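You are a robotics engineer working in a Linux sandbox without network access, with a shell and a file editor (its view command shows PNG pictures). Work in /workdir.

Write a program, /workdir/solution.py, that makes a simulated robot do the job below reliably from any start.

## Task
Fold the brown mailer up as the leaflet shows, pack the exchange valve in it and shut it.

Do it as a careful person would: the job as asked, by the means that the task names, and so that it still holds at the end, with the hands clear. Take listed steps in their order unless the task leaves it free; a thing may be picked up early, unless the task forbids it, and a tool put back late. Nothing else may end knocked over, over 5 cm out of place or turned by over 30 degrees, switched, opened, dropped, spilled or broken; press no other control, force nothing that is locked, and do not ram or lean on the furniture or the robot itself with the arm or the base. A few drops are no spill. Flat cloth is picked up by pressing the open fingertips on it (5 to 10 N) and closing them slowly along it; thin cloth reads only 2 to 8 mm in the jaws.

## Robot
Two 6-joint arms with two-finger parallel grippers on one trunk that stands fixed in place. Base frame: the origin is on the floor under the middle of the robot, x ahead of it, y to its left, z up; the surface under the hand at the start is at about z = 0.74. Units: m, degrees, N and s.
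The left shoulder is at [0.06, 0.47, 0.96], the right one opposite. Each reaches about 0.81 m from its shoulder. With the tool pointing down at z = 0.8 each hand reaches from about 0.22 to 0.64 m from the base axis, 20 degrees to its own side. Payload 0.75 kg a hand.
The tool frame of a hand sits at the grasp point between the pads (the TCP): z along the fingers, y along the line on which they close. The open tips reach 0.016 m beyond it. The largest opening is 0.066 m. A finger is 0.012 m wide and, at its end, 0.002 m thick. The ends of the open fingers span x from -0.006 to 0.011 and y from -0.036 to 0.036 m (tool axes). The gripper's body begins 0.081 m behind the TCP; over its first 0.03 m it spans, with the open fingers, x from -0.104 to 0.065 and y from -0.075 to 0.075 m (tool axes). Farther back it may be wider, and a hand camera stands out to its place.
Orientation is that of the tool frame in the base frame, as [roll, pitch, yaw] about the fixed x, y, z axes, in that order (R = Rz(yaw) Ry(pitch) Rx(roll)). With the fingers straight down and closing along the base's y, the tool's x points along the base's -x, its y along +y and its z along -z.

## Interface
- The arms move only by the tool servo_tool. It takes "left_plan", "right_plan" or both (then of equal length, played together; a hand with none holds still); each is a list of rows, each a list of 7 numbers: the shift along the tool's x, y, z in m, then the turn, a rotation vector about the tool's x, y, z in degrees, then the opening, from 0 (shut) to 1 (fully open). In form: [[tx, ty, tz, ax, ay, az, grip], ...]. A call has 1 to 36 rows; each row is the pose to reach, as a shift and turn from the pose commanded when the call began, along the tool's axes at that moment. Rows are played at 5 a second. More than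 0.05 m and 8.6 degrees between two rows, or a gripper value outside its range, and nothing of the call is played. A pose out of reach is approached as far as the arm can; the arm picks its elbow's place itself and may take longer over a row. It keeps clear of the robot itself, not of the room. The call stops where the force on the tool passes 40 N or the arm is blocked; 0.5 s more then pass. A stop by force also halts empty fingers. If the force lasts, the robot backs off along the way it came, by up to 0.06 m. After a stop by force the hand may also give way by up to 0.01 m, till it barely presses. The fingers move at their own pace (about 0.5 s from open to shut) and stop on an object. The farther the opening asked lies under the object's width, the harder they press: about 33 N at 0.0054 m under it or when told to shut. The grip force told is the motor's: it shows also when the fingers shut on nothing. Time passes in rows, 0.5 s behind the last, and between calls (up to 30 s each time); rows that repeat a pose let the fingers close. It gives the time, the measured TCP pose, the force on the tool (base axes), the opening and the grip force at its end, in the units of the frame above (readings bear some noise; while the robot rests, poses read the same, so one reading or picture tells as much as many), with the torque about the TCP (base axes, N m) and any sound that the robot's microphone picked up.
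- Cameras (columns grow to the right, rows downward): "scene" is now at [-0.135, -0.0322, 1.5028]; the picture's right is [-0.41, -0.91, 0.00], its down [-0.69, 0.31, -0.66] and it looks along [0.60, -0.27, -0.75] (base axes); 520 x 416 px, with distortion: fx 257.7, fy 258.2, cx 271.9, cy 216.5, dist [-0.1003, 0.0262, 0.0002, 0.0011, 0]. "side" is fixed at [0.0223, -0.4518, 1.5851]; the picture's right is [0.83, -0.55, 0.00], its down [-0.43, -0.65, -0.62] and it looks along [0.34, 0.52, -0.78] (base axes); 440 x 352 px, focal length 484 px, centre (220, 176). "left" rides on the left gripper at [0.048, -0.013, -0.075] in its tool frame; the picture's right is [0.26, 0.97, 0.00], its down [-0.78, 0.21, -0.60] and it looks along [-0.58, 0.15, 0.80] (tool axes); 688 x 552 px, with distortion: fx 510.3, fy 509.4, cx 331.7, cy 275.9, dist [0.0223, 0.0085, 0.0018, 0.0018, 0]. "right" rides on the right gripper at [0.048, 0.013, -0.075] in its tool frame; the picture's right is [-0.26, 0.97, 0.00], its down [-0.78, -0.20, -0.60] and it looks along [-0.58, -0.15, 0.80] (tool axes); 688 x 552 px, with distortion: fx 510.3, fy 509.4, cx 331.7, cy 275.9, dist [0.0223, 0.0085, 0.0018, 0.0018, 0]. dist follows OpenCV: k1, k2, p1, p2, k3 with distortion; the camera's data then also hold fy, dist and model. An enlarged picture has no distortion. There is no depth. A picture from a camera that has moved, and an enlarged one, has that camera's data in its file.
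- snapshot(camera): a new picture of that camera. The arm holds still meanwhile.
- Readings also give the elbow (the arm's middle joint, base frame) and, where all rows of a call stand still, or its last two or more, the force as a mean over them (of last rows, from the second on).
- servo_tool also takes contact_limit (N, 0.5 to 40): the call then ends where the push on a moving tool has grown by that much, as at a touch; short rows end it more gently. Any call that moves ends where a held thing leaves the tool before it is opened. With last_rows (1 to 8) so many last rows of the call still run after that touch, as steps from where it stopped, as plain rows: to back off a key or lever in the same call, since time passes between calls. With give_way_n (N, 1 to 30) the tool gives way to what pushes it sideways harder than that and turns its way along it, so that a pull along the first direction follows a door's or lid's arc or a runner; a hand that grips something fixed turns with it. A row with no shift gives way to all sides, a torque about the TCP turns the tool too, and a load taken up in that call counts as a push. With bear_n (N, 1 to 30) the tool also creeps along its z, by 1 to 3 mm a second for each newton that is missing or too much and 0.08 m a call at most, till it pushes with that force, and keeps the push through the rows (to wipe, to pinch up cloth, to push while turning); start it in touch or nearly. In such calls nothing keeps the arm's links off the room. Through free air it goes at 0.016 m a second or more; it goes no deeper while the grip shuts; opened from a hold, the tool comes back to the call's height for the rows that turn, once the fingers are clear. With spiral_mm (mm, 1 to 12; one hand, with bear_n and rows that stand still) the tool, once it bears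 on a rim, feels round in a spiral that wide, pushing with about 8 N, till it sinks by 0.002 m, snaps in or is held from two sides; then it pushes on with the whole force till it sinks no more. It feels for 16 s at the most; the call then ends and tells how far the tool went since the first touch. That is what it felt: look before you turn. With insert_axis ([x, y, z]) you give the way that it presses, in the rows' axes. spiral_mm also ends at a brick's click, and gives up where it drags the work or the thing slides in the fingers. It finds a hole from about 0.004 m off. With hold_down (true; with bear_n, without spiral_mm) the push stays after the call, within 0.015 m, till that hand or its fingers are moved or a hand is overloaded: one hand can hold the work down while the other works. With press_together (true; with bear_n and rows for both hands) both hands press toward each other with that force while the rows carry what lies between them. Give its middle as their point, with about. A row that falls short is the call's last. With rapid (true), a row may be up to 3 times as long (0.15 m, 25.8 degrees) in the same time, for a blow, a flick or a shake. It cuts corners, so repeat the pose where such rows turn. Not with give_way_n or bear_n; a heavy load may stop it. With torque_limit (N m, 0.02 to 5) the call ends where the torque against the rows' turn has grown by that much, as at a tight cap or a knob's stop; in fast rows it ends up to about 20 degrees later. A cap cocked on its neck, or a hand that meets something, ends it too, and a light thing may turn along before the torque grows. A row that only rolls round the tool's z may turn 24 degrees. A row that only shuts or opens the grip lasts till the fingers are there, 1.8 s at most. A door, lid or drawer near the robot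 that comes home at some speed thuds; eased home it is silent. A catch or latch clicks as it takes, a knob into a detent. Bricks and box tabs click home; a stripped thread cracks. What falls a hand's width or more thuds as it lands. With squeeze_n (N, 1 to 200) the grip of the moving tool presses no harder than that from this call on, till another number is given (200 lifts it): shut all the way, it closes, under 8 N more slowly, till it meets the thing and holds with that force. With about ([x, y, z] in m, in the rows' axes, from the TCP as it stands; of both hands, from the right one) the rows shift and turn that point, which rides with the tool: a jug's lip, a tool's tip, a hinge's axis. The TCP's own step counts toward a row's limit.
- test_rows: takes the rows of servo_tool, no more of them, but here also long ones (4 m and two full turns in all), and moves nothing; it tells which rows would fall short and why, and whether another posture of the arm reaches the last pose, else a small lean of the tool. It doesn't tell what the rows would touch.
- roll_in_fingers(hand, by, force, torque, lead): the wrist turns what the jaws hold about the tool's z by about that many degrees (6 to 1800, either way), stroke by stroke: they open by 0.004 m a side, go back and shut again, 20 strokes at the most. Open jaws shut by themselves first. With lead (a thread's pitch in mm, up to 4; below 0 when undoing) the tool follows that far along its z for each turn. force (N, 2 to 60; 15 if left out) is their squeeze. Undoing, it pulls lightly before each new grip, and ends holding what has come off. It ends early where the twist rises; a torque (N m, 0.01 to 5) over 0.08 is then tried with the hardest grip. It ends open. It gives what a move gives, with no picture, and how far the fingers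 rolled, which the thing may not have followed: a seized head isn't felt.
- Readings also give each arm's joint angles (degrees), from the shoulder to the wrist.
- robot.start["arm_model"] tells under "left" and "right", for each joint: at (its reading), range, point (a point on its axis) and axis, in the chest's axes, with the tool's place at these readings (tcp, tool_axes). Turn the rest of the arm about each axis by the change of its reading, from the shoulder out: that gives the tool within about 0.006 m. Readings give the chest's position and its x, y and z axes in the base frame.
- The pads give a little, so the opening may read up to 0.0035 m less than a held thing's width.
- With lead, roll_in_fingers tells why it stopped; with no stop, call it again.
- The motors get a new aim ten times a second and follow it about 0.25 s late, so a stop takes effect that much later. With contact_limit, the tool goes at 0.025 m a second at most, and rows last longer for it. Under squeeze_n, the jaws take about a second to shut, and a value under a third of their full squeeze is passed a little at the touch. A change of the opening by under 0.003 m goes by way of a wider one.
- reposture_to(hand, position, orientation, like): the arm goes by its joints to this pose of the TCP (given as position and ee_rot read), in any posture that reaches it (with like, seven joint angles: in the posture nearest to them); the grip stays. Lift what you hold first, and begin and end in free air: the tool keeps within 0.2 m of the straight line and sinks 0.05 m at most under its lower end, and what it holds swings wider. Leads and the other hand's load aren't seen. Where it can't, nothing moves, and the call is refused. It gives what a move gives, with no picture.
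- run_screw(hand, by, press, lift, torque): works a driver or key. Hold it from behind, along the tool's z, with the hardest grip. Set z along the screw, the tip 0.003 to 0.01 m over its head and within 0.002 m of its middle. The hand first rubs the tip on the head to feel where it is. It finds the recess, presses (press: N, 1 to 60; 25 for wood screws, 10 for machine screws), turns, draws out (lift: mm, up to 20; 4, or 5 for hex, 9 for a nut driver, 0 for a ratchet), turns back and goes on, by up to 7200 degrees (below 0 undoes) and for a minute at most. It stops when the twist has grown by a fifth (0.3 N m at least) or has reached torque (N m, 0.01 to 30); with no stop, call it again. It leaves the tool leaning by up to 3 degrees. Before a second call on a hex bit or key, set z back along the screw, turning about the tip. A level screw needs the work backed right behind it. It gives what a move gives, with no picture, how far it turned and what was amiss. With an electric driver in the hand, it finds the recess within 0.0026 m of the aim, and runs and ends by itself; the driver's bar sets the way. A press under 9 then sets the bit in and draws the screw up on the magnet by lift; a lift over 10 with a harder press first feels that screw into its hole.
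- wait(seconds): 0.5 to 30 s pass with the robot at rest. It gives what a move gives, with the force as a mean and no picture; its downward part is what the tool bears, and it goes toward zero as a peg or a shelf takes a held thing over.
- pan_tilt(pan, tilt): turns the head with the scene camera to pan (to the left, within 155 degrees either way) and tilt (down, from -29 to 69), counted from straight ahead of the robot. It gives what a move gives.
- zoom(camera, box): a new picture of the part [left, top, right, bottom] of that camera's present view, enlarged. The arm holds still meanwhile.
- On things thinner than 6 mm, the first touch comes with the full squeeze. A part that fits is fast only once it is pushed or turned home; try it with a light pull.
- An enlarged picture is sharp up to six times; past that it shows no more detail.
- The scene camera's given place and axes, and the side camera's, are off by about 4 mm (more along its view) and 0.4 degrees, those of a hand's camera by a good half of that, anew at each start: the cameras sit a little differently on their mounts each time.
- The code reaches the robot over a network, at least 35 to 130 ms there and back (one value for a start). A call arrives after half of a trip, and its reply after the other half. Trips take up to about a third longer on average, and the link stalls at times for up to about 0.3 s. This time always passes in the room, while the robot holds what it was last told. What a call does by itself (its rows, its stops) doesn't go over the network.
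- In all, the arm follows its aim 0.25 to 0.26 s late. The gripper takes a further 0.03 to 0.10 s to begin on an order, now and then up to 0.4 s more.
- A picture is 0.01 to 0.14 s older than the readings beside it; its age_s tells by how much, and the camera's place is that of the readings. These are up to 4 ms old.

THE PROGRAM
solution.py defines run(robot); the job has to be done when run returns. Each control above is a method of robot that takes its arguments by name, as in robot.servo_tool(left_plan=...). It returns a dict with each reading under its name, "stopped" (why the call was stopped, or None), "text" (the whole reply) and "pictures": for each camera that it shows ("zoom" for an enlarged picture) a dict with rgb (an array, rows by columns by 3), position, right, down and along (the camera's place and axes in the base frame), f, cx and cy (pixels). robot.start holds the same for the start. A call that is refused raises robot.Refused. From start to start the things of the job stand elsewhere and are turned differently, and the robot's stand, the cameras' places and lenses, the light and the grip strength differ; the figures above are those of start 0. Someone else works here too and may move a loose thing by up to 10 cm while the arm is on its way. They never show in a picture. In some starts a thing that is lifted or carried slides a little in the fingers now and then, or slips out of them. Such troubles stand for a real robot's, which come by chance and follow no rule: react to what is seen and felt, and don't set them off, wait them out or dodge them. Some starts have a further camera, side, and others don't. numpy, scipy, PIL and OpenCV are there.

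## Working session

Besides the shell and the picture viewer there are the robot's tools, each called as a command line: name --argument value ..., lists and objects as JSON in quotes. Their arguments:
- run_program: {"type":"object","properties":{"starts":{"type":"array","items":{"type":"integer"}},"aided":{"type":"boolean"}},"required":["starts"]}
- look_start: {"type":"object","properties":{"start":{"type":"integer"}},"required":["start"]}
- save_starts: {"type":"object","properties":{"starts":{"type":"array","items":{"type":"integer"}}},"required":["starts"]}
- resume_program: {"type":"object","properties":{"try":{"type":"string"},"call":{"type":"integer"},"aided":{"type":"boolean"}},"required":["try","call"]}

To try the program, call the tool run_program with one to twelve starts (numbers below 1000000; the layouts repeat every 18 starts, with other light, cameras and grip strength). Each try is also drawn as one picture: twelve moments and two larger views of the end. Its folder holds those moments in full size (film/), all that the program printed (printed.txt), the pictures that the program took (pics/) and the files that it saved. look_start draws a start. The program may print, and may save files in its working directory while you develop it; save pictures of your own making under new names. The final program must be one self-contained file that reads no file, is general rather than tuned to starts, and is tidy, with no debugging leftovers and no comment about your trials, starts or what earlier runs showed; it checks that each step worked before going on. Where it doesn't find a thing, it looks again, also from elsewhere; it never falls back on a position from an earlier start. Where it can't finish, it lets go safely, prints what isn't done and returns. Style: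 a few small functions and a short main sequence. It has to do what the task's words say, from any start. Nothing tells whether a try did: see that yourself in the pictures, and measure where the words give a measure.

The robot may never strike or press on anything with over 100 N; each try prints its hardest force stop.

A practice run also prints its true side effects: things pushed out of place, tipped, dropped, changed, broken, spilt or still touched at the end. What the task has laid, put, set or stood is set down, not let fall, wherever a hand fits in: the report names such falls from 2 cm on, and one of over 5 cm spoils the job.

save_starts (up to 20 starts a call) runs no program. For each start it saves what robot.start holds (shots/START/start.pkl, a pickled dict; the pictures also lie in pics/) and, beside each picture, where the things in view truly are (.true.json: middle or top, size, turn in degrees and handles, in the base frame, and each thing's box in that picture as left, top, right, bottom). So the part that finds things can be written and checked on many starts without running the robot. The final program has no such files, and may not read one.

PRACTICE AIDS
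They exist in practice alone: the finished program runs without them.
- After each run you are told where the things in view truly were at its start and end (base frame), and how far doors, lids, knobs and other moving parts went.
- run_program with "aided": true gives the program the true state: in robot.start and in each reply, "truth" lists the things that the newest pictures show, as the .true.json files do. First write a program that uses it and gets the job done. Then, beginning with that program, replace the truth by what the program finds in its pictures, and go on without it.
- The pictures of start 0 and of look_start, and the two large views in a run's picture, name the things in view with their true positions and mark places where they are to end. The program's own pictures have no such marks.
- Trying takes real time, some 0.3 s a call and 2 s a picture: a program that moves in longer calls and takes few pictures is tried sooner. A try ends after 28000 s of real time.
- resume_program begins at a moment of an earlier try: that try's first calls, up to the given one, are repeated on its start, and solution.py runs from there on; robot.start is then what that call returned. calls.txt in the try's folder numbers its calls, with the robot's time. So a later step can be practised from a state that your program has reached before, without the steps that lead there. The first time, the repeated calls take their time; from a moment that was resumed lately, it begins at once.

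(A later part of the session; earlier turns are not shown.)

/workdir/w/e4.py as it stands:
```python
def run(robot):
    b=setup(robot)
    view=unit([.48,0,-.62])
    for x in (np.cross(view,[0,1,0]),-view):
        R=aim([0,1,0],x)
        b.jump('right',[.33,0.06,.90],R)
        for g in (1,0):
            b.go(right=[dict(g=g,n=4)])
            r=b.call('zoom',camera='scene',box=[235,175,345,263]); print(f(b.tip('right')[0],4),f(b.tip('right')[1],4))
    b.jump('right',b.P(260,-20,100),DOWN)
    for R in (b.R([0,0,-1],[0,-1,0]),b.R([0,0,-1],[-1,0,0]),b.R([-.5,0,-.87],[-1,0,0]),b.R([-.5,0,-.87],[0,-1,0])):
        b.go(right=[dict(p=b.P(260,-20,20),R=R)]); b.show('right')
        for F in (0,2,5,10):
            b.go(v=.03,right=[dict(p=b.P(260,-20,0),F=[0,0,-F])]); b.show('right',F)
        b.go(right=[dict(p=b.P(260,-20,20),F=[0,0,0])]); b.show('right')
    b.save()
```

```bash
cd /workdir; cat p/d_main.py p/e4.py p/b_survey.py p/dev.py
```

```text
# ---------------------------------------------------------------- the job

def ensure(c, job, step, done):
    """Does a step, again if need be, until done() finds that it has worked."""
    for _ in range(3):
        try:
            step()
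        except (Trouble, c.robot.Refused) as trouble:
            print(f'{job}: {trouble}')
            withdraw(c)
        if done():
            return note('done: '+job)
    raise Trouble(f'could not {job}')


def fold(c, job, step, goals):
    """Makes sure of a fold; goals gives, for each crease, the least angle that will do and the usual one."""
    def done():
        look(c, {}, {name: usual for name, (_, usual) in goals.items()})
        return all(c.angles[name] >= least for name, (least, _) in goals.items())

    ensure(c, job, step, done)


def prepare(c):
    def valve_aside():
        return np.linalg.norm((c.box @ find_valve(c) - VALVE_ASIDE)[:3, 3]) < 25

    def blank_in_place():
        look(c)
        return apart(c.box, FLAT_PLACE) < 12

    survey(c); started(c)
    for s in SIDES:
        if not any(calibrate(c, s) for _ in range(3)):
            raise Trouble(f'could not calibrate the {NAME[s]} arm')
    ensure(c, 'set the valve aside', lambda: set_valve_aside(c), valve_aside)
    if not blank_in_place():
        ensure(c, 'slide the blank into reach', lambda: drag(c, FLAT_PLACE), blank_in_place)


def fold_walls(c):
    def back():
        if c.angles['wing', LEFT] < 7:
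            fold(c, 'lift a wing', lambda: raise_wing(c), {('wing', LEFT): (7, 12)})
        fold_back(c)

    fold(c, 'fold the back wall up', back, {'back': (72, 84), ('wing', LEFT): (-20, 2)})
    fold(c, 'lift the front wall', lambda: raise_front(c), {'front': (35, 55), 'back': (60, 83)})
    fold(c, 'fold the front wall up', lambda: fold_front(c), {'front': (74, 83)})


def fold_sides(c):
    for s in SIDES:
        fold(c, f'fold the {NAME[s]} ears in', lambda: fold_ears(c, s),
             {('back ear', s): (65, 82), ('front ear', s): (65, 88), 'back': (60, 78), 'front': (55, 74)})
    for s in SIDES:
        fold(c, f'roll the {NAME[s]} wall into its slots', lambda: fold_side(c, s),
             {('outer', s): (82, 90), ('top', s): (0, 90), ('inner', s): (70, 90), ('back ear', s): (0, 90),
              ('front ear', s): (0, 90), 'back': (60, 85), 'front': (55, 85)})


def pack_and_shut(c):
    def packed():
        look(c)
        return np.all(abs(find_valve(c)[:2, 3]) < (25, 25))

    ensure(c, 'pack the valve', lambda: pack(c), packed)
    for s in SIDES:
        fold(c, f'fold the tuck flap and the {NAME[s]} wing', lambda: fold_lid_side(c, s),
             {'flap': (40, 54), ('wing', s): (80, 92)})
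    fold(c, 'shut the lid', lambda: shut(c), {'lid': (84, 92), 'flap': (0, 88), 'back': (0, 90)})


def run(robot):
    c = Cell(robot)
    try:
        prepare(c)
        fold_walls(c)
        fold_sides(c)
        pack_and_shut(c)
        c.call('wait',seconds=5); look(c); print('ALL DONE')
    except (Trouble, robot.Refused) as trouble:
        print(f'Not finished: {trouble}')
        withdraw(c)


# ---------------------------------------------------------------- looking

OVERVIEW = (140, 110, 400, 318)
VIEWS = ((35, -5, 125, -20, 25, -90), (35, 15, 120, -85, -15, -55), (80, 15, 115, -80, 40, -140),
         (55, 25, 70, -25, 95, -70), (50, 30, 70, 10, 90, 25), (85, -5, 110, -20, 70, 10), (85, 15, 120, 75, -50, 90))


def zoom(c, box):
    return Picture(c.call('zoom', camera='scene', box=[int(v) for v in box])['pictures']['zoom'], c.head)


def close_up(c):
    """A picture that the mailer nearly fills."""
    extent = np.mgrid[-240:241:480, -130:291:420, 0:1].reshape(3, -1).T
    if c.angles['back'] > 45:
        extent = np.array([(-240, -100, 0), (240, -100, 0), (-150, 100, 240), (150, 100, 240)])
    at = OVERVIEW[:2] + c.overview.pixels(carry(c.box, extent), c.overview.pose) / 2
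    middle, half = (at.max(0) + at.min(0)) / 2, max(np.ptp(at, axis=0) / (10, 8)) * vec(5, 4)
    return zoom(c, np.r_[middle - half, middle + half])


def find(c, name, search, least):
    """Searches the table for a thing; failing that, once more with the arms drawn back and in a wider view."""
    c.overview = zoom(c, OVERVIEW)
    where, quality = search(c.overview)
    if quality < least:
        for s in SIDES:
            c.jump(s, place(330, -430 * s, -90) @ pose((0, 0, 260), tool(s)))
        where, quality = search(zoom(c, (70, 60, 470, 380)))
    if quality < least:
        raise Trouble(f'the {name} is not to be seen')
    return where


def find_mailer(c):
    c.box = find(c, 'mailer', lambda picture: search_mailer(picture, c.box, c.angles), .55)


def find_valve(c):
    c.valve = find(c, 'valve', search_valve, .33)
    return np.linalg.inv(c.box) @ c.valve


def look(c, *guesses):
    """Brings the mailer's place and creases up to date; if it is not near where it was, it is searched for."""
    for lost in (False, True):
        if lost:
            find_mailer(c)
        picture = close_up(c)
        box, angles = track([picture], c.box, c.angles, guesses or [{}])
        if agreement([picture], [(picture.pose, box, angles)]) > .65:
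            c.box, c.angles = box, angles
            return
    raise Trouble('the mailer does not look as it should')


def survey(c):
    """Finds the blank, and corrects the scene camera's pose by its known shape."""
    for s in SIDES:
        enter(c, s, tool(s, 25))
    c.call('pan_tilt', pan=0, tilt=52)
    find_mailer(c)
    pictures = [c.overview, close_up(c)]

    def model(x):
        return [(p.pose @ pose(x[3:6], turn(x[6:])), shifted(c.box, x), {}) for p in pictures]

    x = fit(pictures, model, vec(50, 50, 20, 4, 4, 6, .4, .4, .4), (12, 8, 5, 3, 2, 2))
    c.box, c.head = shifted(c.box, x), pose(x[3:6], turn(x[6:]))


def calibrate(c, side):
    """Finds how an arm's readings differ from the truth, from its hand camera's pictures of the flat blank."""
    arm, pictures, postures, blank = c.arms[side], [], [], c.box
    arm.offset, arm.base = np.zeros(6), np.eye(4)
    for q in VIEWS:
        c.jump(side, chain(side, q)[0], q[4] < 0)
        postures.append(arm.read(c.call('wait', seconds=.7)))
        pictures.append(Picture(c.call('snapshot', camera=arm.name)['pictures'][arm.name]))
    mounts = [np.linalg.inv(chain(side, q)[0]) @ p.pose for q, p in zip(postures, pictures)]

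    def model(x):
        arm.offset = x[:6]
        arm.base = pose(shoulder(side) + x[6:9], turn((*x[9:11], 0))) @ pose(-shoulder(side))
        return [(arm.true_pose(q) @ mount @ pose(x[11:14], turn(x[14:])), blank, {})
                for q, mount in zip(postures, mounts)]

    spread = vec(3, 1, 1, 4, 4, 4, 10, 10, 4, .4, .4, 2.5, 2.5, 2.5, .25, .25, .25)
    quality = agreement(pictures, model(fit(pictures, model, spread, (90, 70, 50, 35, 24, 16, 10, 6, 4, 3, 2, 2))))
    c.jump(side, place(345, -290 * side, -90) @ pose((0, 0, 200), tool(side, 25)))
    look(c)
    note('calibrated %d q%.2f off%s shift%s'%(side,quality,f(arm.offset,1),f(arm.true_pose(arm.q)[:3,3]-chain(side,arm.q+arm.offset)[0][:3,3],1)))
    return quality > .7 and apart(blank, c.box) < 3


def apart(a, b):
    """How far two places of the mailer lie apart, at its side walls."""
    return np.linalg.norm(carry(a - b, [(-200, 0, 0), (200, 0, 0)]), axis=1).max()


# ---- dev only
import pickle,base64,os,time
def f(v,n=0):
    v=np.round(np.array(v,float),n); return (v.astype(int) if n==0 else v).tolist()
TN={'front':'front wall','back':'back wall','lid':'lid','flap':'tuck flap'}
for s_ in SIDES:
    for k_,n_ in (('front ear','front ear'),('back ear','back ear'),('outer','outer wall'),('top','wall top'),('inner','inner wall'),('wing','lid wing')): TN[k_,s_]=NAME[s_]+' '+n_
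SHORT={k:(k if isinstance(k,str) else NAME[k[1]][0].upper()+''.join(w[0] for w in k[0].split())) for k in TN}
_print=print; LOUD=False; HELP=True
def note(*a):
    with open('log.txt','a') as o: _print(*a,file=o)
    if LOUD: _print(*a)
def print(*a):
    note('!!',*a)
    if not LOUD: _print(*a)
_call=Cell.call
def keep(c,r=None):
    with open('states.pkl','ab') as o: pickle.dump((c.n,pickle.dumps(({s:vars(a) for s,a in c.arms.items()},{k:v for k,v in vars(c).items() if k not in('robot','reading','arms','overview')})),r),o)
def call_(self,control,**a):
    r=_call(self,control,**a); self.n=getattr(self,'n',0)+1
    if 'truth' in r:
        old=getattr(self,'truth',{}); self.truth={**old,**{t['name'].replace('brown mailer ',''):t for t in r['truth']}}; self.seen={t['name'].replace('brown mailer ','') for t in r['truth']}
        for k in('brown mailer','exchange valve'):
            if k in old and np.linalg.norm(np.subtract(old[k]['centre'],self.truth[k]['centre']))>.015: note('   [%d %s %s moved %s>%s yaw %s tilt %s]'%(self.n,control,k,old[k]['centre'],self.truth[k]['centre'],self.truth[k]['yaw'],self.truth[k]['tilt']))
    for l in r.get('text','').split('\n'):
        if l.startswith('heard') or 'short' in l: note('   [%d %s]'%(self.n,l[:150]))
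    if r.get('stopped'): note('   [%d stop: %s]'%(self.n,r['stopped'][:110]))
    keep(self,{k:v for k,v in r.items() if k not in('pictures','truth','text')})
    return r
Cell.call=call_
LAST={}
def restore(robot):
    c=Cell(robot); arms,rest=pickle.loads(base64.b64decode(RESUME))
    for s in SIDES: vars(c.arms[s]).update(arms[s])
    vars(c).update(rest); c.overview=zoom(c,OVERVIEW); tell(c,'resumed'); return c
def true_state(c):
    t=c.truth; m=t['brown mailer']; yaw=m['yaw']
    if 'left outer wall' in c.seen and 'right outer wall' in c.seen:
        d=np.subtract(t['right outer wall']['centre'],t['left outer wall']['centre']); y=np.degrees(np.arctan2(d[1],d[0]))
        if abs(y-yaw)<1.5: yaw=y
    return (1000*m['centre'][0],1000*m['centre'][1],yaw),{k:t[n]['now'] for k,n in TN.items() if n in t}
def xyyaw(T): return vec(T[0,3],T[1,3],heading(T))
def started(c):
    if hasattr(c,'truth'): c.W=c.box@np.linalg.inv(place(*true_state(c)[0])); note('start',f(xyyaw(c.box),1),'true',f(true_state(c)[0],1))
def off(c): return f(xyyaw(np.linalg.inv(c.box)@c.W@place(*true_state(c)[0])),1)
def tell(c,tag='',hands=()):
    if not hasattr(c,'W'): return note(c.n,tag,*['|%s err%s w%.1f'%(NAME[h][0],f(c.tips(h)[:3,3]-c.aim(h)[:3,3]),c.width(h)) for h in hands])
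    p,a=true_state(c); m=c.truth['brown mailer']
    s='%d %s off%s%s %s'%(c.n,tag,off(c),' tilt%s'%m['tilt'] if m['tilt'] else '',' '.join('%s%s%d'%(SHORT[k],'=' if TN[k] in c.seen else '~',round(v)) for k,v in a.items() if abs(v-LAST.get(k,0))>1.4))
    LAST.update({k:v for k,v in a.items() if abs(v-LAST.get(k,0))>1.4})
    for h in hands: s+=' |%s err%s F%s w%.1f'%(NAME[h][0],f(c.tips(h)[:3,3]-c.aim(h)[:3,3]),f(c.box[:3,:3].T@c.reading[NAME[h]+'_force']),c.width(h))
    note(s.replace(', ',','))
_look=look
def look(c,*guesses):
    before=c.box,dict(c.angles)
    try: _look(c,*guesses); bad=False
    except Trouble as e:
        if not(HELP and hasattr(c,'W')): raise
        bad=True; note('VISION LOST',e)
    with open('looks.pkl','ab') as o: pickle.dump(dict(n=c.n,before=before,guesses=guesses,after=(c.box,c.angles),head=c.head,W=getattr(c,'W',None),true=true_state(c) if hasattr(c,'W') else None,seen=getattr(c,'seen',None)),o)
    if not hasattr(c,'W'): return note(c.n,'look',f(xyyaw(c.box),1),' '.join('%s=%d'%(SHORT[k],v) for k,v in c.angles.items() if abs(v)>3))
    p,a=true_state(c); err={k:c.angles[k]-a[k] for k in a}
    tell(c,'LOOK %s q%.2f {%s}'%(f(p),c.quality,' '.join('%s%s%+d'%(SHORT[k],'' if TN[k] in c.seen else '~',round(v)) for k,v in err.items() if abs(v)>3.5)))
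    if HELP and(bad or np.abs(off(c)).max()>4 or any(abs(v)>15 and TN[k] in c.seen and k[0] not in('top','inner') for k,v in err.items())):
        note('VISION FAIL, truth used'); c.box=c.W@place(*p); c.angles={**c.angles,**{k:v for k,v in a.items() if TN[k] in c.seen or bad}}
    keep(c)
_agreement=agreement
def agreement(*a):
    Cell.quality=_agreement(*a); return Cell.quality
def trace(c,ways,every=2,speed=150,hands=None):
    rows={s:c.steps(s,w,speed) for s,w in ways.items()}; n=max(map(len,rows.values()))
    for i in range(0,n,every):
        c.move({s:[dict(T=T,grip=g,force=F,speed=1e4) for T,g,F in (r+r[-1:]*n)[i:min(n,i+every)]] for s,r in rows.items()})
        tell(c,'r%d'%(i+every),hands or list(ways))
def fine(c,s,tag=''):
    if not hasattr(c,'W'): return tell(c,tag,[s])
    a=true_state(c)[1]; T=folded(('inner',s),a); p=carry(T,(s*222.3,0,1.5))
    note('%d %s o%.0f t%.0f i%.0f tab x%.1f z%.1f f%.0f b%.0f ears %.0f %.0f w%.1f tips%s F%s off%s %s'%(c.n,tag,a['outer',s],a['top',s],a['inner',s],s*p[0],p[2],a['front'],a['back'],a['front ear',s],a['back ear',s],c.width(s),f(c.tips(s)[:3,3]),f(c.box[:3,:3].T@c.reading[NAME[s]+'_force']),off(c),'' if TN['inner',s] in c.seen else 'UNSEEN'))
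```

```bash
cd /workdir; cat p/b_sight.py; cat w/lib3.py; cat w/z.py
```

```text
# ---------------------------------------------------------------- sight

SLAB_EDGE, SLAB_TOP = 180, 835      # the robot's own slab, which hides the near edge of the table
SLOTS = [np.array([(89.6, 19), (94, 19), (94, 43.6), (89.6, 43.6)]) * (x, y) for x in SIDES for y in SIDES]
MAP_SIZE = 320


def panel_map():
    """The flat blank at two pixels to the mm: the number of the panel there, or -1."""
    numbers = np.full((4 * MAP_SIZE, 4 * MAP_SIZE), -1, np.int16)
    for number, outline in [(k, p[3]) for k, p in enumerate(PANELS.values())] + [(-1, slot) for slot in SLOTS]:
        cv2.fillPoly(numbers, [np.round(2 * (outline + MAP_SIZE)).astype(np.int32)], number)
    return numbers


PANEL_MAP = panel_map()


def panel_at(points):
    cell = np.clip(np.round(2 * (points[..., :2] + MAP_SIZE)), 0, 4 * MAP_SIZE - 1).astype(int)
    return PANEL_MAP[cell[..., 1], cell[..., 0]]


def rim():
    """Points along all edges: their panel, place, direction, outward direction and the crease they lie on."""
    names, rows = list(PANELS), []
    for own, loop in [(k, p[3]) for k, p in enumerate(PANELS.values())] + [(0, slot) for slot in SLOTS]:
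        for a, b in zip(loop, np.roll(loop, -1, 0)):
            along, count = unit(b - a), round(np.linalg.norm(b - a) / 5)
            for p in a + (b - a) * (np.arange(count)[:, None] + .5) / count:
                out = along[::-1] * (1, -1)
                out *= 1 if panel_at(p - 1.5 * out) == own else -1
                other = panel_at(p + out)
                joined = other >= 0 and PANELS[names[max(own, other)]][0] == names[min(own, other)]
                rows.append((own, p, along, out, max(own, other) if joined else 0))
    return [np.array(column) for column in zip(*rows)]


RIM_PANEL, RIM, RIM_ALONG, RIM_OUT, RIM_CREASE = rim()


class Picture:
    """A picture without distortion, and the pose of its camera in the base frame."""

    def __init__(self, data, correction=np.eye(4)):
        self.f, self.centre, rgb = data['f'], vec(data['cx'], data['cy']) - .5, np.asarray(data['rgb'])
        if 'dist' in data:
            lens = np.array([(self.f, 0, self.centre[0]), (0, self.f, self.centre[1]), (0, 0, 1)])
            rgb = cv2.undistort(rgb, lens + np.diag([0, data['fy'] - self.f, 0]), vec(*data['dist']), None, lens)
        axes = Rotation.from_matrix(np.column_stack([data['right'], data['down'], data['along']])).as_matrix()
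        self.pose = pose(1000 * vec(*data['position']), axes) @ correction
        red, _, blue = cv2.split(cv2.GaussianBlur(rgb.astype(np.float32), (0, 0), .7))
        brown = np.clip(((red - blue) / (red + blue + 20) - .09) / .06, 0, 1)
        card = np.median(red[(brown == 1) & (red > 70)]) if (brown * red).max() > 70 else 160
        dark = cv2.morphologyEx((red < .27 * card).astype(np.uint8), cv2.MORPH_OPEN, np.ones((7, 7)))
        clear = 1 - cv2.dilate(dark, np.ones((7, 7)))
        self.layers = np.dstack([red / card, blue / card, brown, clear]).astype(np.float32)

    def pixels(self, points, camera):
        local = (points - camera[:3, 3]) @ camera[:3, :3]
        return self.centre + self.f * local[..., :2] / np.maximum(local[..., 2:], 1)

    def from_above(self, image, grid):
        """Samples one of the picture's layers at a grid of points in the base frame."""
        return cv2.remap(image, self.pixels(grid, self.pose).astype(np.float32), None, cv2.INTER_LINEAR)


class Outline:
    """Those of the mailer's edges that a camera would see."""

    def __init__(self, picture, camera, box, angles):
        self.picture, self.chosen = picture, slice(None)
        frames = self.frames(box, angles)
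        back = np.linalg.inv(frames)
        eyes = back[:, :3] @ camera[:, 3]
        self.flat = np.c_[RIM, CARD * (eyes[RIM_PANEL, 2] > CARD / 2), np.ones(len(RIM))]
        points = self.points(frames)
        rays = (points @ back[:, :3, :3].transpose(0, 2, 1)) + back[:, None, :3, 3] - eyes[:, None]
        part = (CARD / 2 - eyes[:, None, 2]) / (rays[..., 2] + 1e-9)
        number = np.arange(len(PANELS))[:, None]
        hidden = (panel_at(eyes[:, None] + part[..., None] * rays) == number) & (part > 0) & (part < .997)
        eye = camera[:3, 3]
        behind_slab = (eye + (points - eye) * ((SLAB_TOP - eye[2]) / (points[:, 2:] - eye[2])))[:, 0] < SLAB_EDGE + 8
        bent = np.array([abs(angles.get(name, 0)) > 35 or name == 'bottom' for name in PANELS])
        self.at = picture.pixels(points, camera)
        along, out = (picture.pixels(points + (frames[RIM_PANEL, :3, :2] @ way[..., None])[..., 0], camera) - self.at
                      for way in (RIM_ALONG, RIM_OUT))
        normal = along[:, ::-1] * (1, -1) / (np.linalg.norm(along, axis=1, keepdims=True) + 1e-9)
        normal *= np.sign((normal * out).sum(1, keepdims=True))
        self.chosen = (~(hidden & (number != RIM_PANEL)).any(0) & bent[RIM_CREASE]
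                       & ~(behind_slab & (points[:, 2] < SLAB_TOP))
                       & (self.at > 3).all(1) & (self.at < vec(*picture.layers.shape[1::-1]) - 4).all(1))
        self.at, self.normal = self.at[self.chosen], normal[self.chosen]

    @staticmethod
    def frames(box, angles):
        return box @ np.array([folded(name, angles) for name in PANELS])

    def points(self, frames):
        return (frames[RIM_PANEL[self.chosen], :3] @ self.flat[self.chosen, :, None])[..., 0]

    def moved(self, camera, box, angles):
        """How many pixels each point moves outward when the model changes to this."""
        return ((self.picture.pixels(self.points(self.frames(box, angles)), camera) - self.at) * self.normal).sum(1)

    def search(self, reach):
        """Looks across each edge for the rim of brown card: how far out it is, how plain, and if the view is clear."""
        if not len(self.at):
            return np.zeros((3, 0))
        step = max(.5, reach / 16)
        offsets = np.arange(-round(reach / step) - 3, round(reach / step) + 4) * step
        line = cv2.remap(self.picture.layers, (self.at[:, None] + self.normal[:, None] * offsets[:, None])
                         .astype(np.float32), None, cv2.INTER_LINEAR)
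        inside, outside = (line[:, 1:-5] + line[:, :-6]) / 2, (line[:, 5:-1] + line[:, 6:]) / 2
        clear = inside[..., 3] * outside[..., 3]
        strength = np.linalg.norm((inside - outside)[..., :2], axis=2) * inside[..., 2] * clear
        if reach > 10:
            strength = (inside[..., 2] - outside[..., 2]).clip(0) * clear
        offsets = offsets[3:-3]
        best = (strength * np.exp(-(offsets / reach) ** 2)).argmax(1)[:, None]
        peak = np.take_along_axis(strength, best, 1)
        near = (strength - .6 * peak).clip(0) * (np.abs(offsets - offsets[best]) <= 3 * step) + 1e-12
        return near @ offsets / near.sum(1), peak[:, 0], clear[:, len(offsets) // 2]

    def support(self, reach=2):
        """For each point, from -1 (no edge is there) to 1 (one is); 0 where the robot is in the way."""
        _, strength, clear = self.search(reach)
        return np.clip(np.log((strength + .01) / .11), -1, 1) * clear


def fit(pictures, model, spread, reaches, x=None):
    """Changes the numbers x until the model's edges lie on those in the pictures.

    model(x) gives (camera, box, angles) for each picture; spread tells how far each number may be from zero.
    """
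    x = np.zeros(len(spread)) if x is None else x
    for reach in reaches:
        outlines = [Outline(picture, *view) for picture, view in zip(pictures, model(x))]
        gap, strength, _ = np.hstack([outline.search(reach) for outline in outlines])
        slopes = np.column_stack([np.hstack([outline.moved(*view) for outline, view in zip(outlines, model(x + d))])
                                  for d in .1 * np.eye(len(x))]) / .1
        noise, change = max(.6, reach / 5), np.zeros(len(x))
        for _ in range(4):
            weight = np.clip(strength / .25, 0, 1) ** 2 / (noise ** 2 + (gap - slopes @ change) ** 2) / 4
            change = np.linalg.solve(slopes.T * weight @ slopes + np.diag(spread ** -2),
                                     slopes.T * weight @ gap - x / spread ** 2)
        x = x + change
    return x


def agreement(pictures, views):
    """The share of the model's edges in clear view that the pictures show."""
    support = np.hstack([Outline(picture, *view).support() for picture, view in zip(pictures, views)])
    return (support > 0).sum() / max(100, (support != 0).sum())


def grid(frame, size, step, height):
    """Rows of points on a level square round a frame's origin."""
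    x, y = np.meshgrid(*[np.arange(-round(size / step), round(size / step) + 1) * step] * 2)
    return carry(frame, np.dstack([x, y, np.full(x.shape, height)]))


def match(picture, image, pattern, near, reach, step, height, yaws):
    """Where a pattern, seen from above, fits a layer of the picture best; and how well, up to 1."""
    best = (-np.inf, None)
    for yaw in yaws:
        frame = place(*near, yaw)
        points = grid(frame, reach + step * (len(pattern) // 2), step, height)
        scores = cv2.matchTemplate(picture.from_above(image, points), pattern.astype(np.float32), cv2.TM_CCORR)
        _, score, _, at = cv2.minMaxLoc(scores)
        if score > best[0]:
            best = score, frame @ pose((*(vec(*at) - len(scores) // 2) * step, 0))
    return best[1], best[0] / pattern.clip(0).sum()


def search_mailer(picture, box, angles):
    """Finds the mailer by the shape that it hides of the table."""
    eye, shape = carry(np.linalg.inv(box), picture.pose[:3, 3]), np.zeros((131, 131), np.uint8)
    for name, (*_, outline) in PANELS.items():
        p = carry(folded(name, angles), np.c_[outline, np.full(len(outline), CARD)])
        p = eye + (p - eye) * (CARD - eye[2]) / (p[:, 2:] - eye[2])
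        cv2.fillPoly(shape, [np.round(p[:, :2] / 6 + 65).astype(np.int32)], 1)
    pattern = 2.0 * shape - cv2.dilate(shape, np.ones((7, 7)))
    return match(picture, picture.layers[..., 2].copy(), pattern, (340, 80), 300, 6, CARD, range(-150, -29, 3))


def search_valve(picture):
    """Finds the valve by the tops of its two white end blocks and of its blue body."""
    red, blue, *_ = cv2.split(picture.layers)
    image = np.dstack([np.minimum(red, blue), np.clip(((blue - red) / (blue + red + .1) - .2) / .2, 0, 1)])
    where, yaws = place(420, -100, 0), np.arange(0, 360, 6)
    for reach, step in ((340, 4), (9, 1)):
        x, y, _ = grid(np.eye(4), 74, step, 0).transpose(2, 0, 1)
        off = np.maximum(abs(abs(x) - 55) - 11, abs(y) - 25)
        tops, around = off < 0, (off >= 0) & (off < 6)
        body = (abs(x + 31) < 12) & (abs(y) < 16)
        pattern = np.dstack([tops - around * tops.sum() / around.sum(), body])
        where, quality = match(picture, image, pattern, where[:2, 3], reach, step, 46, yaws)
        yaws = heading(where) + np.arange(-6, 7)
    return where, quality


def shifted(box, x):
    return box @ pose((x[0], x[1], 0), rz(x[2]))


def score(pictures, box, angles, reach=2):
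    return sum(Outline(picture, picture.pose, box, angles).support(reach).sum() for picture in pictures)


def scan(pictures, box, angles, name, span):
    """The angle of one crease, within a span round the present one, at which the pictures show most edges."""
    step = 2 if name in ('back', 'lid') else 3
    tried = [a for a in angles[name] + step * np.arange(-(span // step), span // step + 1) if -15 < a < 135]
    return max(tried, key=lambda a: score(pictures, box, {**angles, name: a}, 3) - .08 * abs(a - angles[name]))


def refine(pictures, box, angles, loose, reaches):
    """Fits the mailer's place and its creases; those named in loose may change more than the others."""
    names = list(PANELS)[1:]

    def state(x):
        return shifted(box, x), {name: angles[name] + change for name, change in zip(names, x[3:])}

    spread = vec(20, 20, 10, *[8 if name in loose else 1.5 for name in names])
    return state(fit(pictures, lambda x: [(p.pose, *state(x)) for p in pictures], spread, reaches))


def track(pictures, box, angles, guesses):
    """Follows the mailer from how it last was; each guess tells how some creases may have changed since."""
    found = []
    for guess in guesses:
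        now = {**angles, **guess}
        here = shifted(box, fit(pictures, lambda x: [(p.pose, shifted(box, x), now) for p in pictures],
                                vec(20, 20, 10), (20, 12, 8, 5, 3)))
        for name in [*guess, *guess]:
            now[name] = scan(pictures, here, now, name, 18)
        found.append(refine(pictures, here, now, guess, (8, 6, 4, 3, 2, 2)))
    return max(found, key=lambda state: score(pictures, *state))
import sys,glob,time,pickle; sys.path.insert(0,'/workdir/w')
exec(''.join(open(f).read() for f in ['/workdir/p/a_base.py']+sorted(glob.glob('/workdir/p/b_*.py'))))
from data import *; from vis import sheet,load
np.set_printoptions(linewidth=200,suppress=True,precision=2)
def xyyaw(T): return vec(T[0,3],T[1,3],np.degrees(np.arctan2(T[1,0],T[0,0])))
def draw(p,view,z=1):
    im=cv2.resize(np.clip(np.dstack([p.layers[...,0],p.layers[...,:2].mean(2),p.layers[...,1]])*180,0,255).astype(np.uint8),None,fx=z,fy=z,interpolation=cv2.INTER_CUBIC); o=Outline(p,*view)
    for u,s in zip(o.at,o.support()): cv2.circle(im,tuple(np.round(((u+.5)*z-.5)*16).astype(int)),20,(0,255,0) if s>0 else (255,0,0) if s<0 else (0,0,255),-1,cv2.LINE_AA,4)
    return im
# z.py run [idx...] : contact sheet of zoom pictures of a run (negative idx from the end)
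import sys,glob,cv2,numpy as np
d=glob.glob('/workdir/runs/%03d_*'%int(sys.argv[1]))[0]; F=sorted(glob.glob(d+'/pics/*.png')); F=[x for x in F if '/000_' not in x]
print(len(F),'pics'); F=[F[int(i)] for i in sys.argv[2:]] or F[-6:]
n=len(F); cols=1 if n==1 else 2 if n<=4 else 3; w=min(800,1290//cols); h=w*4//5
S=np.zeros((h*((n+cols-1)//cols),w*cols,3),np.uint8)
for i,x in enumerate(F):
    im=cv2.resize(cv2.imread(x),(w,h),interpolation=cv2.INTER_AREA); cv2.putText(im,x.split('/')[-1][:-4],(4,14),0,.5,(0,0,255),1); S[i//cols*h:i//cols*h+h,i%cols*w:i%cols*w+w]=im
cv2.imwrite('/workdir/w/a.png',S)
```

```bash
cd /workdir; for k in 0 9; do echo == $k; grep -n "" runs/063_start$k/log.txt | sed -n '/right ears in/,$p' | cut -c1-230 | head -40; done
```

```text
== 0
50:done: fold the right ears in
51:169 held off[-0.8,-0.3,0.1]  |r err[0,-1,-1] F[7,-5,26] w0.1
52:172 squared off[-1.9,0.6,0.1] front=82 back=85 |r err[-1,-1,-1] F[8,-3,27] w0.1
53:175 push 2.0 off[-1.9,0.6,0.1] Lo=4 Lt=3 Li=2 |l err[14,-7,1] F[-4,-1,1] w39.9 |r err[-1,-1,-1] F[11,-2,25] w0.1
54:176 pried off[-2.9,0.5,0.0] Lo=18 Lt=9 Li=8 |l err[11,-13,-7] F[-1,0,-2] w39.7 |r err[-2,-1,-2] F[9,-3,24] w0.1
55:178 free off[-2.9,0.5,0.3] Lo=3 Lt=0 Li=0
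56:179 outer up off[-2.0,1.6,-0.9] Lt=9 Li=8 |l err[2,-3,-1] F[0,-3,1] w0.1
57:180 arc o4 t9 i8 tab x218.4 z27.4 f91 b84 ears 84 78 w0.1 tips[-82, -32, 53] F[1, -1, 7] off[-2.0, 1.6, -0.9] 
58:182 bar o2 t9 i8 tab x219.2 z23.2 f92 b84 ears 83 78 w0.1 tips[-82, -30, 52] F[-3, 1, 24] off[-2.0, 1.6, -0.6] 
59:183 off off[-2.0,1.6,-0.6] Lfe=84 |l err[0,0,0] F[1,3,-2] w0.1
60:184 up off[-2.0,1.6,-0.6]  |l err[-1,-3,-2] F[-1,-3,1] w64.5
61:185 pinch o3 t9 i8 tab x218.8 z25.1 f81 b84 ears 88 78 w2.0 tips[-98, -37, 18] F[7, 5, -3] off[-2.0, 1.6, -1.1] 
62:186 slid o3 t9 i8 tab x218.8 z25.1 f92 b84 ears 87 78 w2.5 tips[-98, -34, 10] F[2, 2, 17] off[-3.0, 1.5, -1.1] 
63:187 open o3 t9 i8 tab x218.8 z25.1 f82 b84 ears 87 78 w19.7 tips[-99, -38, 9] F[-1, -1, 1] off[-3.0, 1.5, -1.1] 
64:188 pressed o0 t9 i8 tab x219.7 z20.0 f92 b84 ears 72 78 w0.0 tips[-104, -9, 45] F[-1, 3, 16] off[-3.0, 1.5, -0.9] 
65:189 off o3 t9 i8 tab x218.9 z24.8 f82 b84 ears 78 78 w0.0 tips[-290, -14, 200] F[1, 4, -1] off[-3.0, 1.5, -0.9] UNSEEN
66:191 LOOK [423,-2,-96] q0.86 {Lbe+24 Lo+82 Lt+93 Li+91} off[-0.5,-0.8,-0.1] Lfe=78
67:VISION FAIL, truth used
68:193 held off[0.0,0.0,0.2]  |r err[0,-1,-1] F[7,-3,24] w0.1
69:196 squared off[-1.1,0.9,0.2]  |r err[0,-1,-2] F[6,-2,24] w0.1
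70:199 push 2.2 off[-1.1,0.9,-0.0]  |l err[22,-10,3] F[-1,-2,1] w40.2 |r err[-1,0,-1] F[9,-3,21] w0.1
71:200 pried off[-2.1,0.8,0.2] Lo=15 Lt=18 Li=15 |l err[8,-12,-11] F[-2,-1,-3] w40.4 |r err[-2,0,-1] F[8,-2,22] w0.1
72:202 free off[-2.1,0.8,0.2] Lo=4 Lt=11 Li=10
73:203 outer up off[-2.1,0.8,0.3] front=79 back=80 Lfe=88 Lbe=88 Lo=84 Lt=24 Li=20 |l err[-1,0,1] F[-2,-2,2] w0.0
74:204 arc o90 t72 i37 tab x36.0 z43.1 f80 b81 ears 95 94 w0.0 tips[-77, -36, 59] F[-1, -5, 16] off[-2.1, 0.8, 0.2] 
75:206 bar o92 t77 i31 tab x34.3 z41.4 f82 b82 ears 99 99 w0.0 tips[-75, -35, 58] F[-6, -5, 30] off[-2.1, 0.8, 0.1] 
76:207 off off[-2.1,0.8,0.2] front=82 back=82 Lbe=81 Lo=52 Lt=43 Li=17 |l err[-1,0,-1] F[1,3,-2] w0.0
77:208 up off[-2.1,0.8,0.1] back=80 Lbe=87 Lo=81 Lt=66 Li=25 |l err[-1,0,-1] F[-1,-3,2] w64.8
78:209 pinch o90 t69 i111 tab x92.1 z2.7 f83 b83 ears 90 90 w8.5 tips[-96, -37, 21] F[5, 4, 0] off[-3.1, 0.7, 0.2] 
79:210 slid o90 t70 i110 tab x92.2 z2.5 f83 b83 ears 90 90 w8.6 tips[-96, -36, 13] F[0, 0, 22] off[-3.1, 0.7, 0.2] 
80:211 open o90 t68 i106 tab x85.9 z3.2 f83 b83 ears 90 90 w19.6 tips[-96, -38, 11] F[1, -1, 2] off[-3.1, 0.7, 0.2] 
81:212 pressed o55 t38 i80 tab x72.0 z62.5 f83 b84 ears 92 88 w0.0 tips[-86, -13, 64] F[3, 2, 27] off[-3.1, 0.7, -0.1] 
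82:213 off o52 t40 i66 tab x78.6 z75.7 f82 b84 ears 87 82 w0.0 tips[-290, -13, 200] F[0, -1, -2] off[-3.1, 0.7, -0.1] 
83:215 LOOK [425,1,-96] q0.85 {Lfe+12 Lbe+17 Lo+49 Lt+64 Li+20} off[-0.5,-0.4,0.1] back~84 Lbe=82 Lo=52 Lt=40 Li=66
84:VISION FAIL, truth used
85:217 held off[0.0,0.0,-0.0]  |r err[1,0,-1] F[6,-3,24] w0.1
86:220 squared off[-0.1,1.0,-0.5] Lt=44 |r err[0,1,-1] F[7,-2,26] w0.1
87:223 push 2.2 off[-1.1,0.9,-0.5]  |l err[22,-11,2] F[0,-1,1] w40.2 |r err[0,1,-1] F[11,-3,25] w0.1
88:224 pried off[-1.1,0.9,-0.5]  |l err[-22,3,-21] F[-2,-4,1] w40.2 |r err[0,1,-1] F[11,-1,23] w0.1
89:226 free off[-1.1,0.9,-0.5] 
== 9
52:done: fold the right ears in
53:165 held off[-0.6,0.0,-0.1]  |r err[-1,-1,-1] F[6,-4,26] w0.0
54:168 squared off[-0.6,0.0,-0.1] front=81 back=84 |r err[-1,-1,-1] F[7,-4,27] w0.0
55:171 push 1.3 off[-1.6,0.0,0.2] Lo=3 Lt=2 Li=2 |l err[9,-3,1] F[-7,-2,6] w39.9 |r err[-2,-1,-1] F[9,-2,23] w0.0
56:172 pried off[-2.6,1.0,0.1] Lo=17 Lt=9 Li=8 |l err[9,-12,-6] F[-2,-1,-3] w40.1 |r err[-3,0,-1] F[8,-2,24] w0.0
57:174 free off[-2.6,1.0,0.2] Lo=3 Lt=0 Li=0
58:175 outer up off[-0.6,2.0,-1.2] Lt=8 Li=9 |l err[1,-3,-1] F[-3,-3,0] w0.0
59:176 arc o4 t8 i9 tab x218.2 z27.4 f89 b84 ears 86 78 w0.0 tips[-82, -33, 54] F[-1, -1, 7] off[-0.6, 2.0, -1.2] 
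60:178 bar o3 t8 i9 tab x218.3 z27.2 f92 b84 ears 85 78 w0.0 tips[-82, -30, 53] F[-5, -1, 24] off[-0.6, 2.0, -1.2] 
61:179 off off[-0.6,2.0,-1.2]  |l err[0,1,0] F[2,4,-2] w0.0
62:180 up off[-0.6,2.0,-1.2]  |l err[-1,-1,-2] F[-1,-3,1] w64.4
63:181 pinch o3 t8 i9 tab x218.3 z27.2 f79 b84 ears 87 78 w2.2 tips[-97, -36, 19] F[7, 5, -2] off[-0.6, 2.0, -1.2] 
64:182 slid o3 t8 i9 tab x218.3 z27.2 f92 b84 ears 86 78 w2.6 tips[-97, -33, 10] F[4, 3, 16] off[-0.6, 2.0, -1.2] 
65:183 open o3 t8 i9 tab x218.3 z27.2 f81 b84 ears 77 78 w19.3 tips[-101, -39, 7] F[1, 0, 0] off[-0.6, 2.0, -1.2] 
66:184 pressed o1 t8 i9 tab x219.4 z21.3 f92 b84 ears 62 78 w0.0 tips[-103, -8, 44] F[-1, 4, 16] off[-0.6, 2.0, -1.0] 
67:185 off o3 t8 i9 tab x218.5 z25.9 f81 b84 ears 68 78 w0.0 tips[-290, -15, 200] F[1, 4, -1] off[-0.6, 2.0, -1.0] UNSEEN
68:187 LOOK [427,-7,-93] q0.84 {Lbe+21 Lo+81 Lt+91 Li+93 Rfe-4} off[-0.8,-0.1,-0.1] Lfe=68
69:VISION FAIL, truth used
70:189 held off[0.0,0.0,0.2]  |r err[0,1,-1] F[4,-1,24] w0.0
71:192 squared off[0.0,0.0,0.2]  |r err[0,1,-1] F[3,-2,23] w0.0
72:195 push 1.8 off[0.0,0.0,0.2]  |l err[20,-13,1] F[-1,-3,3] w39.9 |r err[0,1,-1] F[10,-3,24] w0.0
73:196 pried off[-1.0,-0.1,0.2] Lo=14 Lt=17 Li=16 |l err[7,-12,-10] F[-3,-2,-2] w40.2 |r err[-1,1,-1] F[9,-3,24] w0.0
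74:198 free off[-1.0,-0.1,0.0] Lo=4 Lt=11 Li=11
75:199 outer up off[-1.0,-0.1,0.2] front=77 back=80 Lfe=87 Lbe=87 Lo=81 Lt=25 Li=23 |l err[-1,2,1] F[-3,-3,1] w0.0
76:200 arc o78 t70 i32 tab x44.9 z61.1 f78 b79 ears 108 87 w0.0 tips[-73, -34, 64] F[2, -4, 15] off[-1.0, -0.1, 0.2] 
77:202 bar o83 t63 i43 tab x41.4 z53.2 f83 b79 ears 117 88 w0.0 tips[-69, -34, 60] F[5, 2, 22] off[-1.0, -0.1, 0.2] 
78:203 off off[-1.0,-0.1,0.1] front=81 Lfe=85 Lbe=78 Lo=46 Lt=37 |l err[0,1,1] F[2,3,-2] w0.0
79:204 up off[-1.0,-0.1,0.2] back=78 Lfe=87 Lbe=86 Lo=79 Lt=60 Li=32 |l err[-2,0,-1] F[-2,-4,2] w64.7
80:205 pinch o90 t58 i122 tab x92.0 z3.8 f82 b81 ears 90 90 w8.1 tips[-95, -38, 26] F[3, 0, -1] off[-1.0, -0.1, 0.1] 
81:206 slid o90 t61 i119 tab x92.0 z3.5 f82 b82 ears 90 90 w8.8 tips[-95, -38, 10] F[2, 1, 17] off[-1.0, -0.1, 0.1] 
82:207 open o90 t60 i114 tab x86.7 z3.9 f82 b82 ears 90 90 w20.0 tips[-96, -39, 10] F[3, 2, 1] off[-1.0, -0.1, 0.1] 
83:208 pressed o52 t34 i84 tab x75.9 z64.0 f82 b83 ears 89 85 w0.1 tips[-85, -12, 65] F[3, 0, 26] off[-1.0, -0.1, 0.1] 
84:209 off o50 t34 i69 tab x82.6 z78.7 f81 b83 ears 85 81 w0.1 tips[-289, -14, 201] F[0, 3, -1] off[-2.0, -0.1, 0.1] 
85:211 LOOK [427,-5,-93] q0.87 {Lfe+10 Lbe+15 Lo+50 Lt+57 Li+22} off[-0.9,-0.5,0.1] back~83 Lfe=85 Lbe=81 Lo=50 Lt=34 Li=69
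86:VISION FAIL, truth used
87:213 held off[-0.0,0.0,-0.0]  |r err[0,-1,-1] F[4,-2,23] w0.0
88:216 squared off[-0.0,0.0,-0.0] Lt=37 |r err[0,-1,-1] F[1,-2,24] w0.0
89:219 push 1.8 off[-1.0,0.9,-0.2]  |l err[19,-12,1] F[-1,-3,2] w40.5 |r err[-1,-1,-1] F[8,-2,25] w0.0
90:220 pried off[-1.0,0.9,-0.2]  |l err[-19,3,-22] F[-1,-3,1] w40.3 |r err[-2,-1,-1] F[10,-3,23] w0.0
91:222 free off[-1.0,0.9,-0.2] 
```

```bash
cd /workdir; for k in 6 12 2 14; do echo == $k; sed -n '/right ears in/,$p' runs/063_start$k/log.txt | grep -E "pried|outer up|arc|bar |pinch|slid|open|pressed|!!|heard|stop|push" | sed -E 's/ \|[lr] err.*//; s/ off\[[^]]*\]//' | cut -c1-150 | head -34; done
```

```text
== 6
160 push 2.3 
161 pried Lt=19 Li=24
164 outer up back=81 Lbe=89 Lo=89 Lt=15 Li=16
165 arc o91 t74 i34 tab x34.7 z41.1 f83 b81 ears 99 97 w0.0 tips[-79, -33, 60] F[-4, -6, 15] 
167 bar o91 t82 i28 tab x35.1 z39.4 f83 b83 ears 98 97 w0.0 tips[-79, -33, 59] F[-6, -3, 28] 
!! roll the left wall into its slots: a joint of the left arm would reach its end
182 push 2.6 
183 pried Lbe=81 Lo=54 Lt=67 Li=20
186 outer up back=79 Lbe=85 Lo=72 Lt=51
187 arc o82 t73 i31 tab x41.9 z56.7 f83 b82 ears 90 117 w0.0 tips[-72, -37, 62] F[2, -3, 13] 
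189 bar o86 t74 i32 tab x38.2 z49.3 f83 b89 ears 90 130 w0.0 tips[-67, -38, 58] F[6, 2, 20] 
192 pinch o90 t69 i111 tab x92.1 z2.7 f83 b83 ears 90 90 w8.3 tips[-99, -35, 26] F[3, 3, 2] 
   [193 heard: click, click]
193 slid o90 t80 i100 tab x92.2 z1.4 f84 b84 ears 90 90 w8.6 tips[-99, -36, 7] F[-1, 1, 17] 
194 open o90 t80 i99 tab x91.0 z1.5 f84 b84 ears 90 90 w20.2 tips[-99, -37, 8] F[1, 1, 0] 
195 pressed o90 t88 i92 tab x92.2 z0.6 f84 b84 ears 90 90 w0.1 tips[-89, -13, 60] F[2, 1, 24] 
206 push 1.0 Ro=2
207 pried Ro=16 Rt=10 Ri=8
210 outer up 
211 arc o2 t-0 i0 tab x222.3 z4.6 f91 b89 ears 93 79 w0.0 tips[82, -38, 52] F[4, -6, 10] 
213 bar o2 t-0 i0 tab x222.3 z4.6 f91 b89 ears 97 79 w0.0 tips[80, -37, 52] F[3, -2, 24] 
216 pinch o2 t-0 i0 tab x222.3 z4.8 f91 b89 ears 88 79 w2.1 tips[97, -37, 18] F[-8, 3, -2] 
217 slid o2 t-0 i0 tab x222.3 z4.8 f91 b89 ears 90 79 w2.3 tips[96, -37, 11] F[-1, 1, 19] 
218 open o2 t-0 i0 tab x222.3 z4.8 f91 b89 ears 86 79 w20.1 tips[98, -39, 9] F[-1, 1, 1] 
219 pressed o2 t-0 i0 tab x222.3 z4.8 f91 b89 ears 83 79 w0.0 tips[96, -16, 47] F[-1, 0, 18] 
230 push 1.1 Ro=4
231 pried Ro=18 Rt=8 Ri=7
234 outer up Ro=6 Rt=3
235 arc o6 t3 i11 tab x218.3 z28.7 f91 b89 ears 92 79 w0.0 tips[82, -38, 53] F[4, -3, 11] 
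237 bar o6 t3 i11 tab x218.3 z28.7 f91 b89 ears 94 79 w0.0 tips[81, -38, 53] F[4, -3, 25] 
240 pinch o5 t3 i11 tab x218.4 z28.2 f90 b89 ears 79 79 w4.3 tips[99, -38, 18] F[-5, 2, -2] 
241 slid o5 t4 i11 tab x218.3 z28.4 f91 b89 ears 88 79 w2.3 tips[96, -37, 14] F[1, 0, 22] 
242 open o5 t4 i11 tab x218.3 z28.4 f91 b89 ears 86 79 w19.6 tips[97, -38, 11] F[1, 0, 1] 
243 pressed o5 t4 i11 tab x218.3 z28.4 f91 b89 ears 82 79 w0.1 tips[95, -16, 49] F[0, -1, 20] 
== 12
185 push 1.9 Lo=4 Lt=3 Li=3
186 pried Lo=17 Lt=9 Li=8
189 outer up Lt=17 Li=3
190 arc o3 t17 i3 tab x216.9 z30.6 f88 b85 ears 91 80 w0.1 tips[-82, -32, 54] F[0, -1, 6] 
192 bar o3 t17 i3 tab x216.9 z30.6 f92 b85 ears 89 80 w0.1 tips[-83, -29, 52] F[-3, 2, 22] 
195 pinch o3 t17 i3 tab x216.9 z30.8 f80 b85 ears 88 80 w1.8 tips[-97, -36, 19] F[7, 5, 0] 
196 slid o3 t17 i3 tab x216.9 z30.8 f92 b85 ears 87 80 w2.5 tips[-98, -33, 10] F[2, 1, 16] 
197 open o3 t17 i3 tab x216.9 z30.8 f82 b85 ears 86 80 w20.4 tips[-100, -38, 8] F[1, 2, 0] 
198 pressed o0 t17 i3 tab x218.2 z24.8 f92 b85 ears 72 80 w0.1 tips[-103, -10, 44] F[1, 4, 15] 
209 push 1.8 
210 pried Lo=16 Lt=29 Li=8
213 outer up front=80 back=81 Lfe=87 Lbe=87 Lo=80 Lt=36 Li=12
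214 arc o78 t84 i18 tab x44.7 z60.7 f82 b82 ears 110 105 w0.0 tips[-73, -35, 63] F[2, -3, 14] 
216 bar o83 t79 i27 tab x40.5 z52.9 f86 b86 ears 121 114 w0.0 tips[-69, -35, 59] F[5, 4, 22] 
219 pinch o90 t68 i112 tab x92.2 z2.7 f83 b84 ears 90 90 w8.2 tips[-97, -35, 27] F[6, 5, 2] 
   [220 heard: click, click]
220 slid o90 t80 i100 tab x92.2 z1.4 f84 b84 ears 90 90 w8.7 tips[-97, -38, 7] F[4, 4, 18] 
221 open o90 t80 i99 tab x91.0 z1.5 f84 b84 ears 90 90 w20.5 tips[-99, -39, 7] F[0, 1, 0] 
222 pressed o90 t86 i93 tab x91.0 z0.8 f84 b84 ears 90 90 w0.0 tips[-89, -14, 60] F[1, 0, 25] 
233 push 0.9 
234 pried Rt=15 Ri=22
237 outer up Rt=2
238 arc o0 t2 i9 tab x221.1 z13.8 f91 b88 ears 98 79 w0.0 tips[81, -38, 53] F[6, -6, 12] 
240 bar o0 t2 i9 tab x221.0 z14.1 f91 b88 ears 102 79 w0.0 tips[80, -38, 53] F[7, -4, 27] 
243 pinch o0 t2 i9 tab x221.0 z13.9 f91 b88 ears 87 79 w2.1 tips[96, -36, 18] F[-8, 3, -2] 
244 slid o0 t2 i9 tab x221.0 z13.9 f91 b88 ears 87 79 w2.5 tips[96, -36, 11] F[-1, 1, 18] 
245 open o0 t2 i9 tab x221.0 z13.9 f91 b88 ears 87 79 w19.9 tips[98, -38, 9] F[2, -1, 0] 
246 pressed o0 t2 i9 tab x221.0 z13.9 f91 b88 ears 75 79 w0.0 tips[107, -3, 43] F[0, 6, 13] 
257 push 0.5 
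258 pried Ro=10 Rt=11 Ri=20
261 outer up front=87 Rfe=89 Rbe=89 Ro=88 Rt=13 Ri=21
262 arc o89 t98 i14 tab x37.6 z37.9 f87 b87 ears 89 89 w0.1 tips[80, -33, 57] F[1, -2, 11] 
264 bar o90 t99 i14 tab x36.9 z35.4 f87 b87 ears 94 91 w0.1 tips[79, -33, 56] F[2, -1, 24] 
267 pinch o89 t88 i77 tab x75.8 z3.2 f89 b87 ears 89 89 w18.8 tips[90, -40, 26] F[-5, 0, 0] 
== 2
159 push 2.1 Lo=4 Lt=3 Li=2
160 pried Lo=19 Lt=9 Li=8
163 outer up Lt=16 Li=7
164 arc o3 t16 i7 tab x216.1 z32.3 f89 b86 ears 99 79 w0.0 tips[-81, -31, 54] F[-1, -1, 6] 
166 bar o3 t16 i7 tab x216.1 z32.3 f92 b86 ears 99 79 w0.0 tips[-81, -28, 52] F[-1, 3, 22] 
!! roll the left wall into its slots: a joint of the left arm would reach its end
181 push 1.7 
182 pried Lo=16 Lt=28 Li=14
185 outer up back=81 Lbe=87 Lo=80 Lt=35 Li=18
186 arc o79 t78 i26 tab x43.9 z57.9 f82 b82 ears 99 109 w0.1 tips[-74, -35, 62] F[2, -3, 12] 
188 bar o86 t63 i48 tab x40.1 z45.9 f85 b88 ears 108 120 w0.1 tips[-69, -36, 56] F[5, 3, 20] 
!! roll the left wall into its slots: a joint of the left arm would reach its end
   [200 stop: stopped in row 4 (right hand): the force on the tool passed its limit at 40 N (the readings are from after the]
!! roll the left wall into its slots: a move was stopped (stopped in row 4 (right hand): the force on the tool passed its limit at 40 N (the readings 
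!! Not finished: could not roll the left wall into its slots
== 14
158 push 2.0 Lo=3 Lt=3 Li=2
159 pried Lo=18 Lt=9 Li=8
162 outer up Lt=5 Li=15
163 arc o3 t6 i15 tab x217.0 z30.0 f90 b84 ears 88 79 w0.0 tips[-81, -33, 53] F[0, -2, 9] 
165 bar o3 t6 i15 tab x217.0 z30.0 f92 b84 ears 87 79 w0.0 tips[-81, -31, 52] F[-4, -1, 24] 
168 pinch o3 t6 i15 tab x217.0 z30.0 f82 b84 ears 88 79 w2.0 tips[-98, -36, 19] F[6, 4, 0] 
169 slid o3 t6 i15 tab x217.0 z30.0 f92 b84 ears 88 79 w2.3 tips[-98, -33, 13] F[-1, 1, 20] 
170 open o3 t6 i15 tab x217.0 z30.0 f83 b84 ears 88 79 w20.1 tips[-99, -35, 11] F[-1, 0, 2] 
171 pressed o0 t6 i15 tab x218.2 z24.1 f92 b84 ears 74 79 w0.1 tips[-101, -9, 46] F[2, 7, 17] 
182 push 2.5 
183 pried Lo=13 Lt=12 Li=23
186 outer up front=79 back=81 Lfe=88 Lbe=88 Lo=83 Lt=17 Li=31
187 arc o78 t22 i91 tab x51.2 z54.2 f81 b80 ears 105 87 w0.0 tips[-72, -38, 61] F[1, -4, 14] 
189 bar o82 t21 i94 tab x48.3 z48.1 f86 b80 ears 111 88 w0.0 tips[-69, -38, 57] F[1, 0, 25] 
192 pinch o90 t50 i123 tab x86.2 z4.9 f83 b81 ears 90 90 w12.1 tips[-97, -37, 26] F[2, -1, 1] 
193 slid o90 t60 i120 tab x92.1 z3.6 f83 b82 ears 90 90 w8.6 tips[-99, -37, 12] F[1, 1, 20] 
194 open o90 t55 i118 tab x85.5 z4.5 f83 b82 ears 90 90 w20.0 tips[-98, -38, 11] F[2, 1, 1] 
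195 pressed o51 t28 i91 tab x77.7 z63.7 f83 b83 ears 89 85 w0.1 tips[-86, -13, 65] F[3, 0, 26] 
   [203 stop: stopped in row 8 (right hand): the force on the tool passed its limit at 40 N (the readings are from after the]
!! roll the left wall into its slots: a move was stopped (stopped in row 8 (right hand): the force on the tool passed its limit at 40 N (the readings 
!! Not finished: could not roll the left wall into its slots
```

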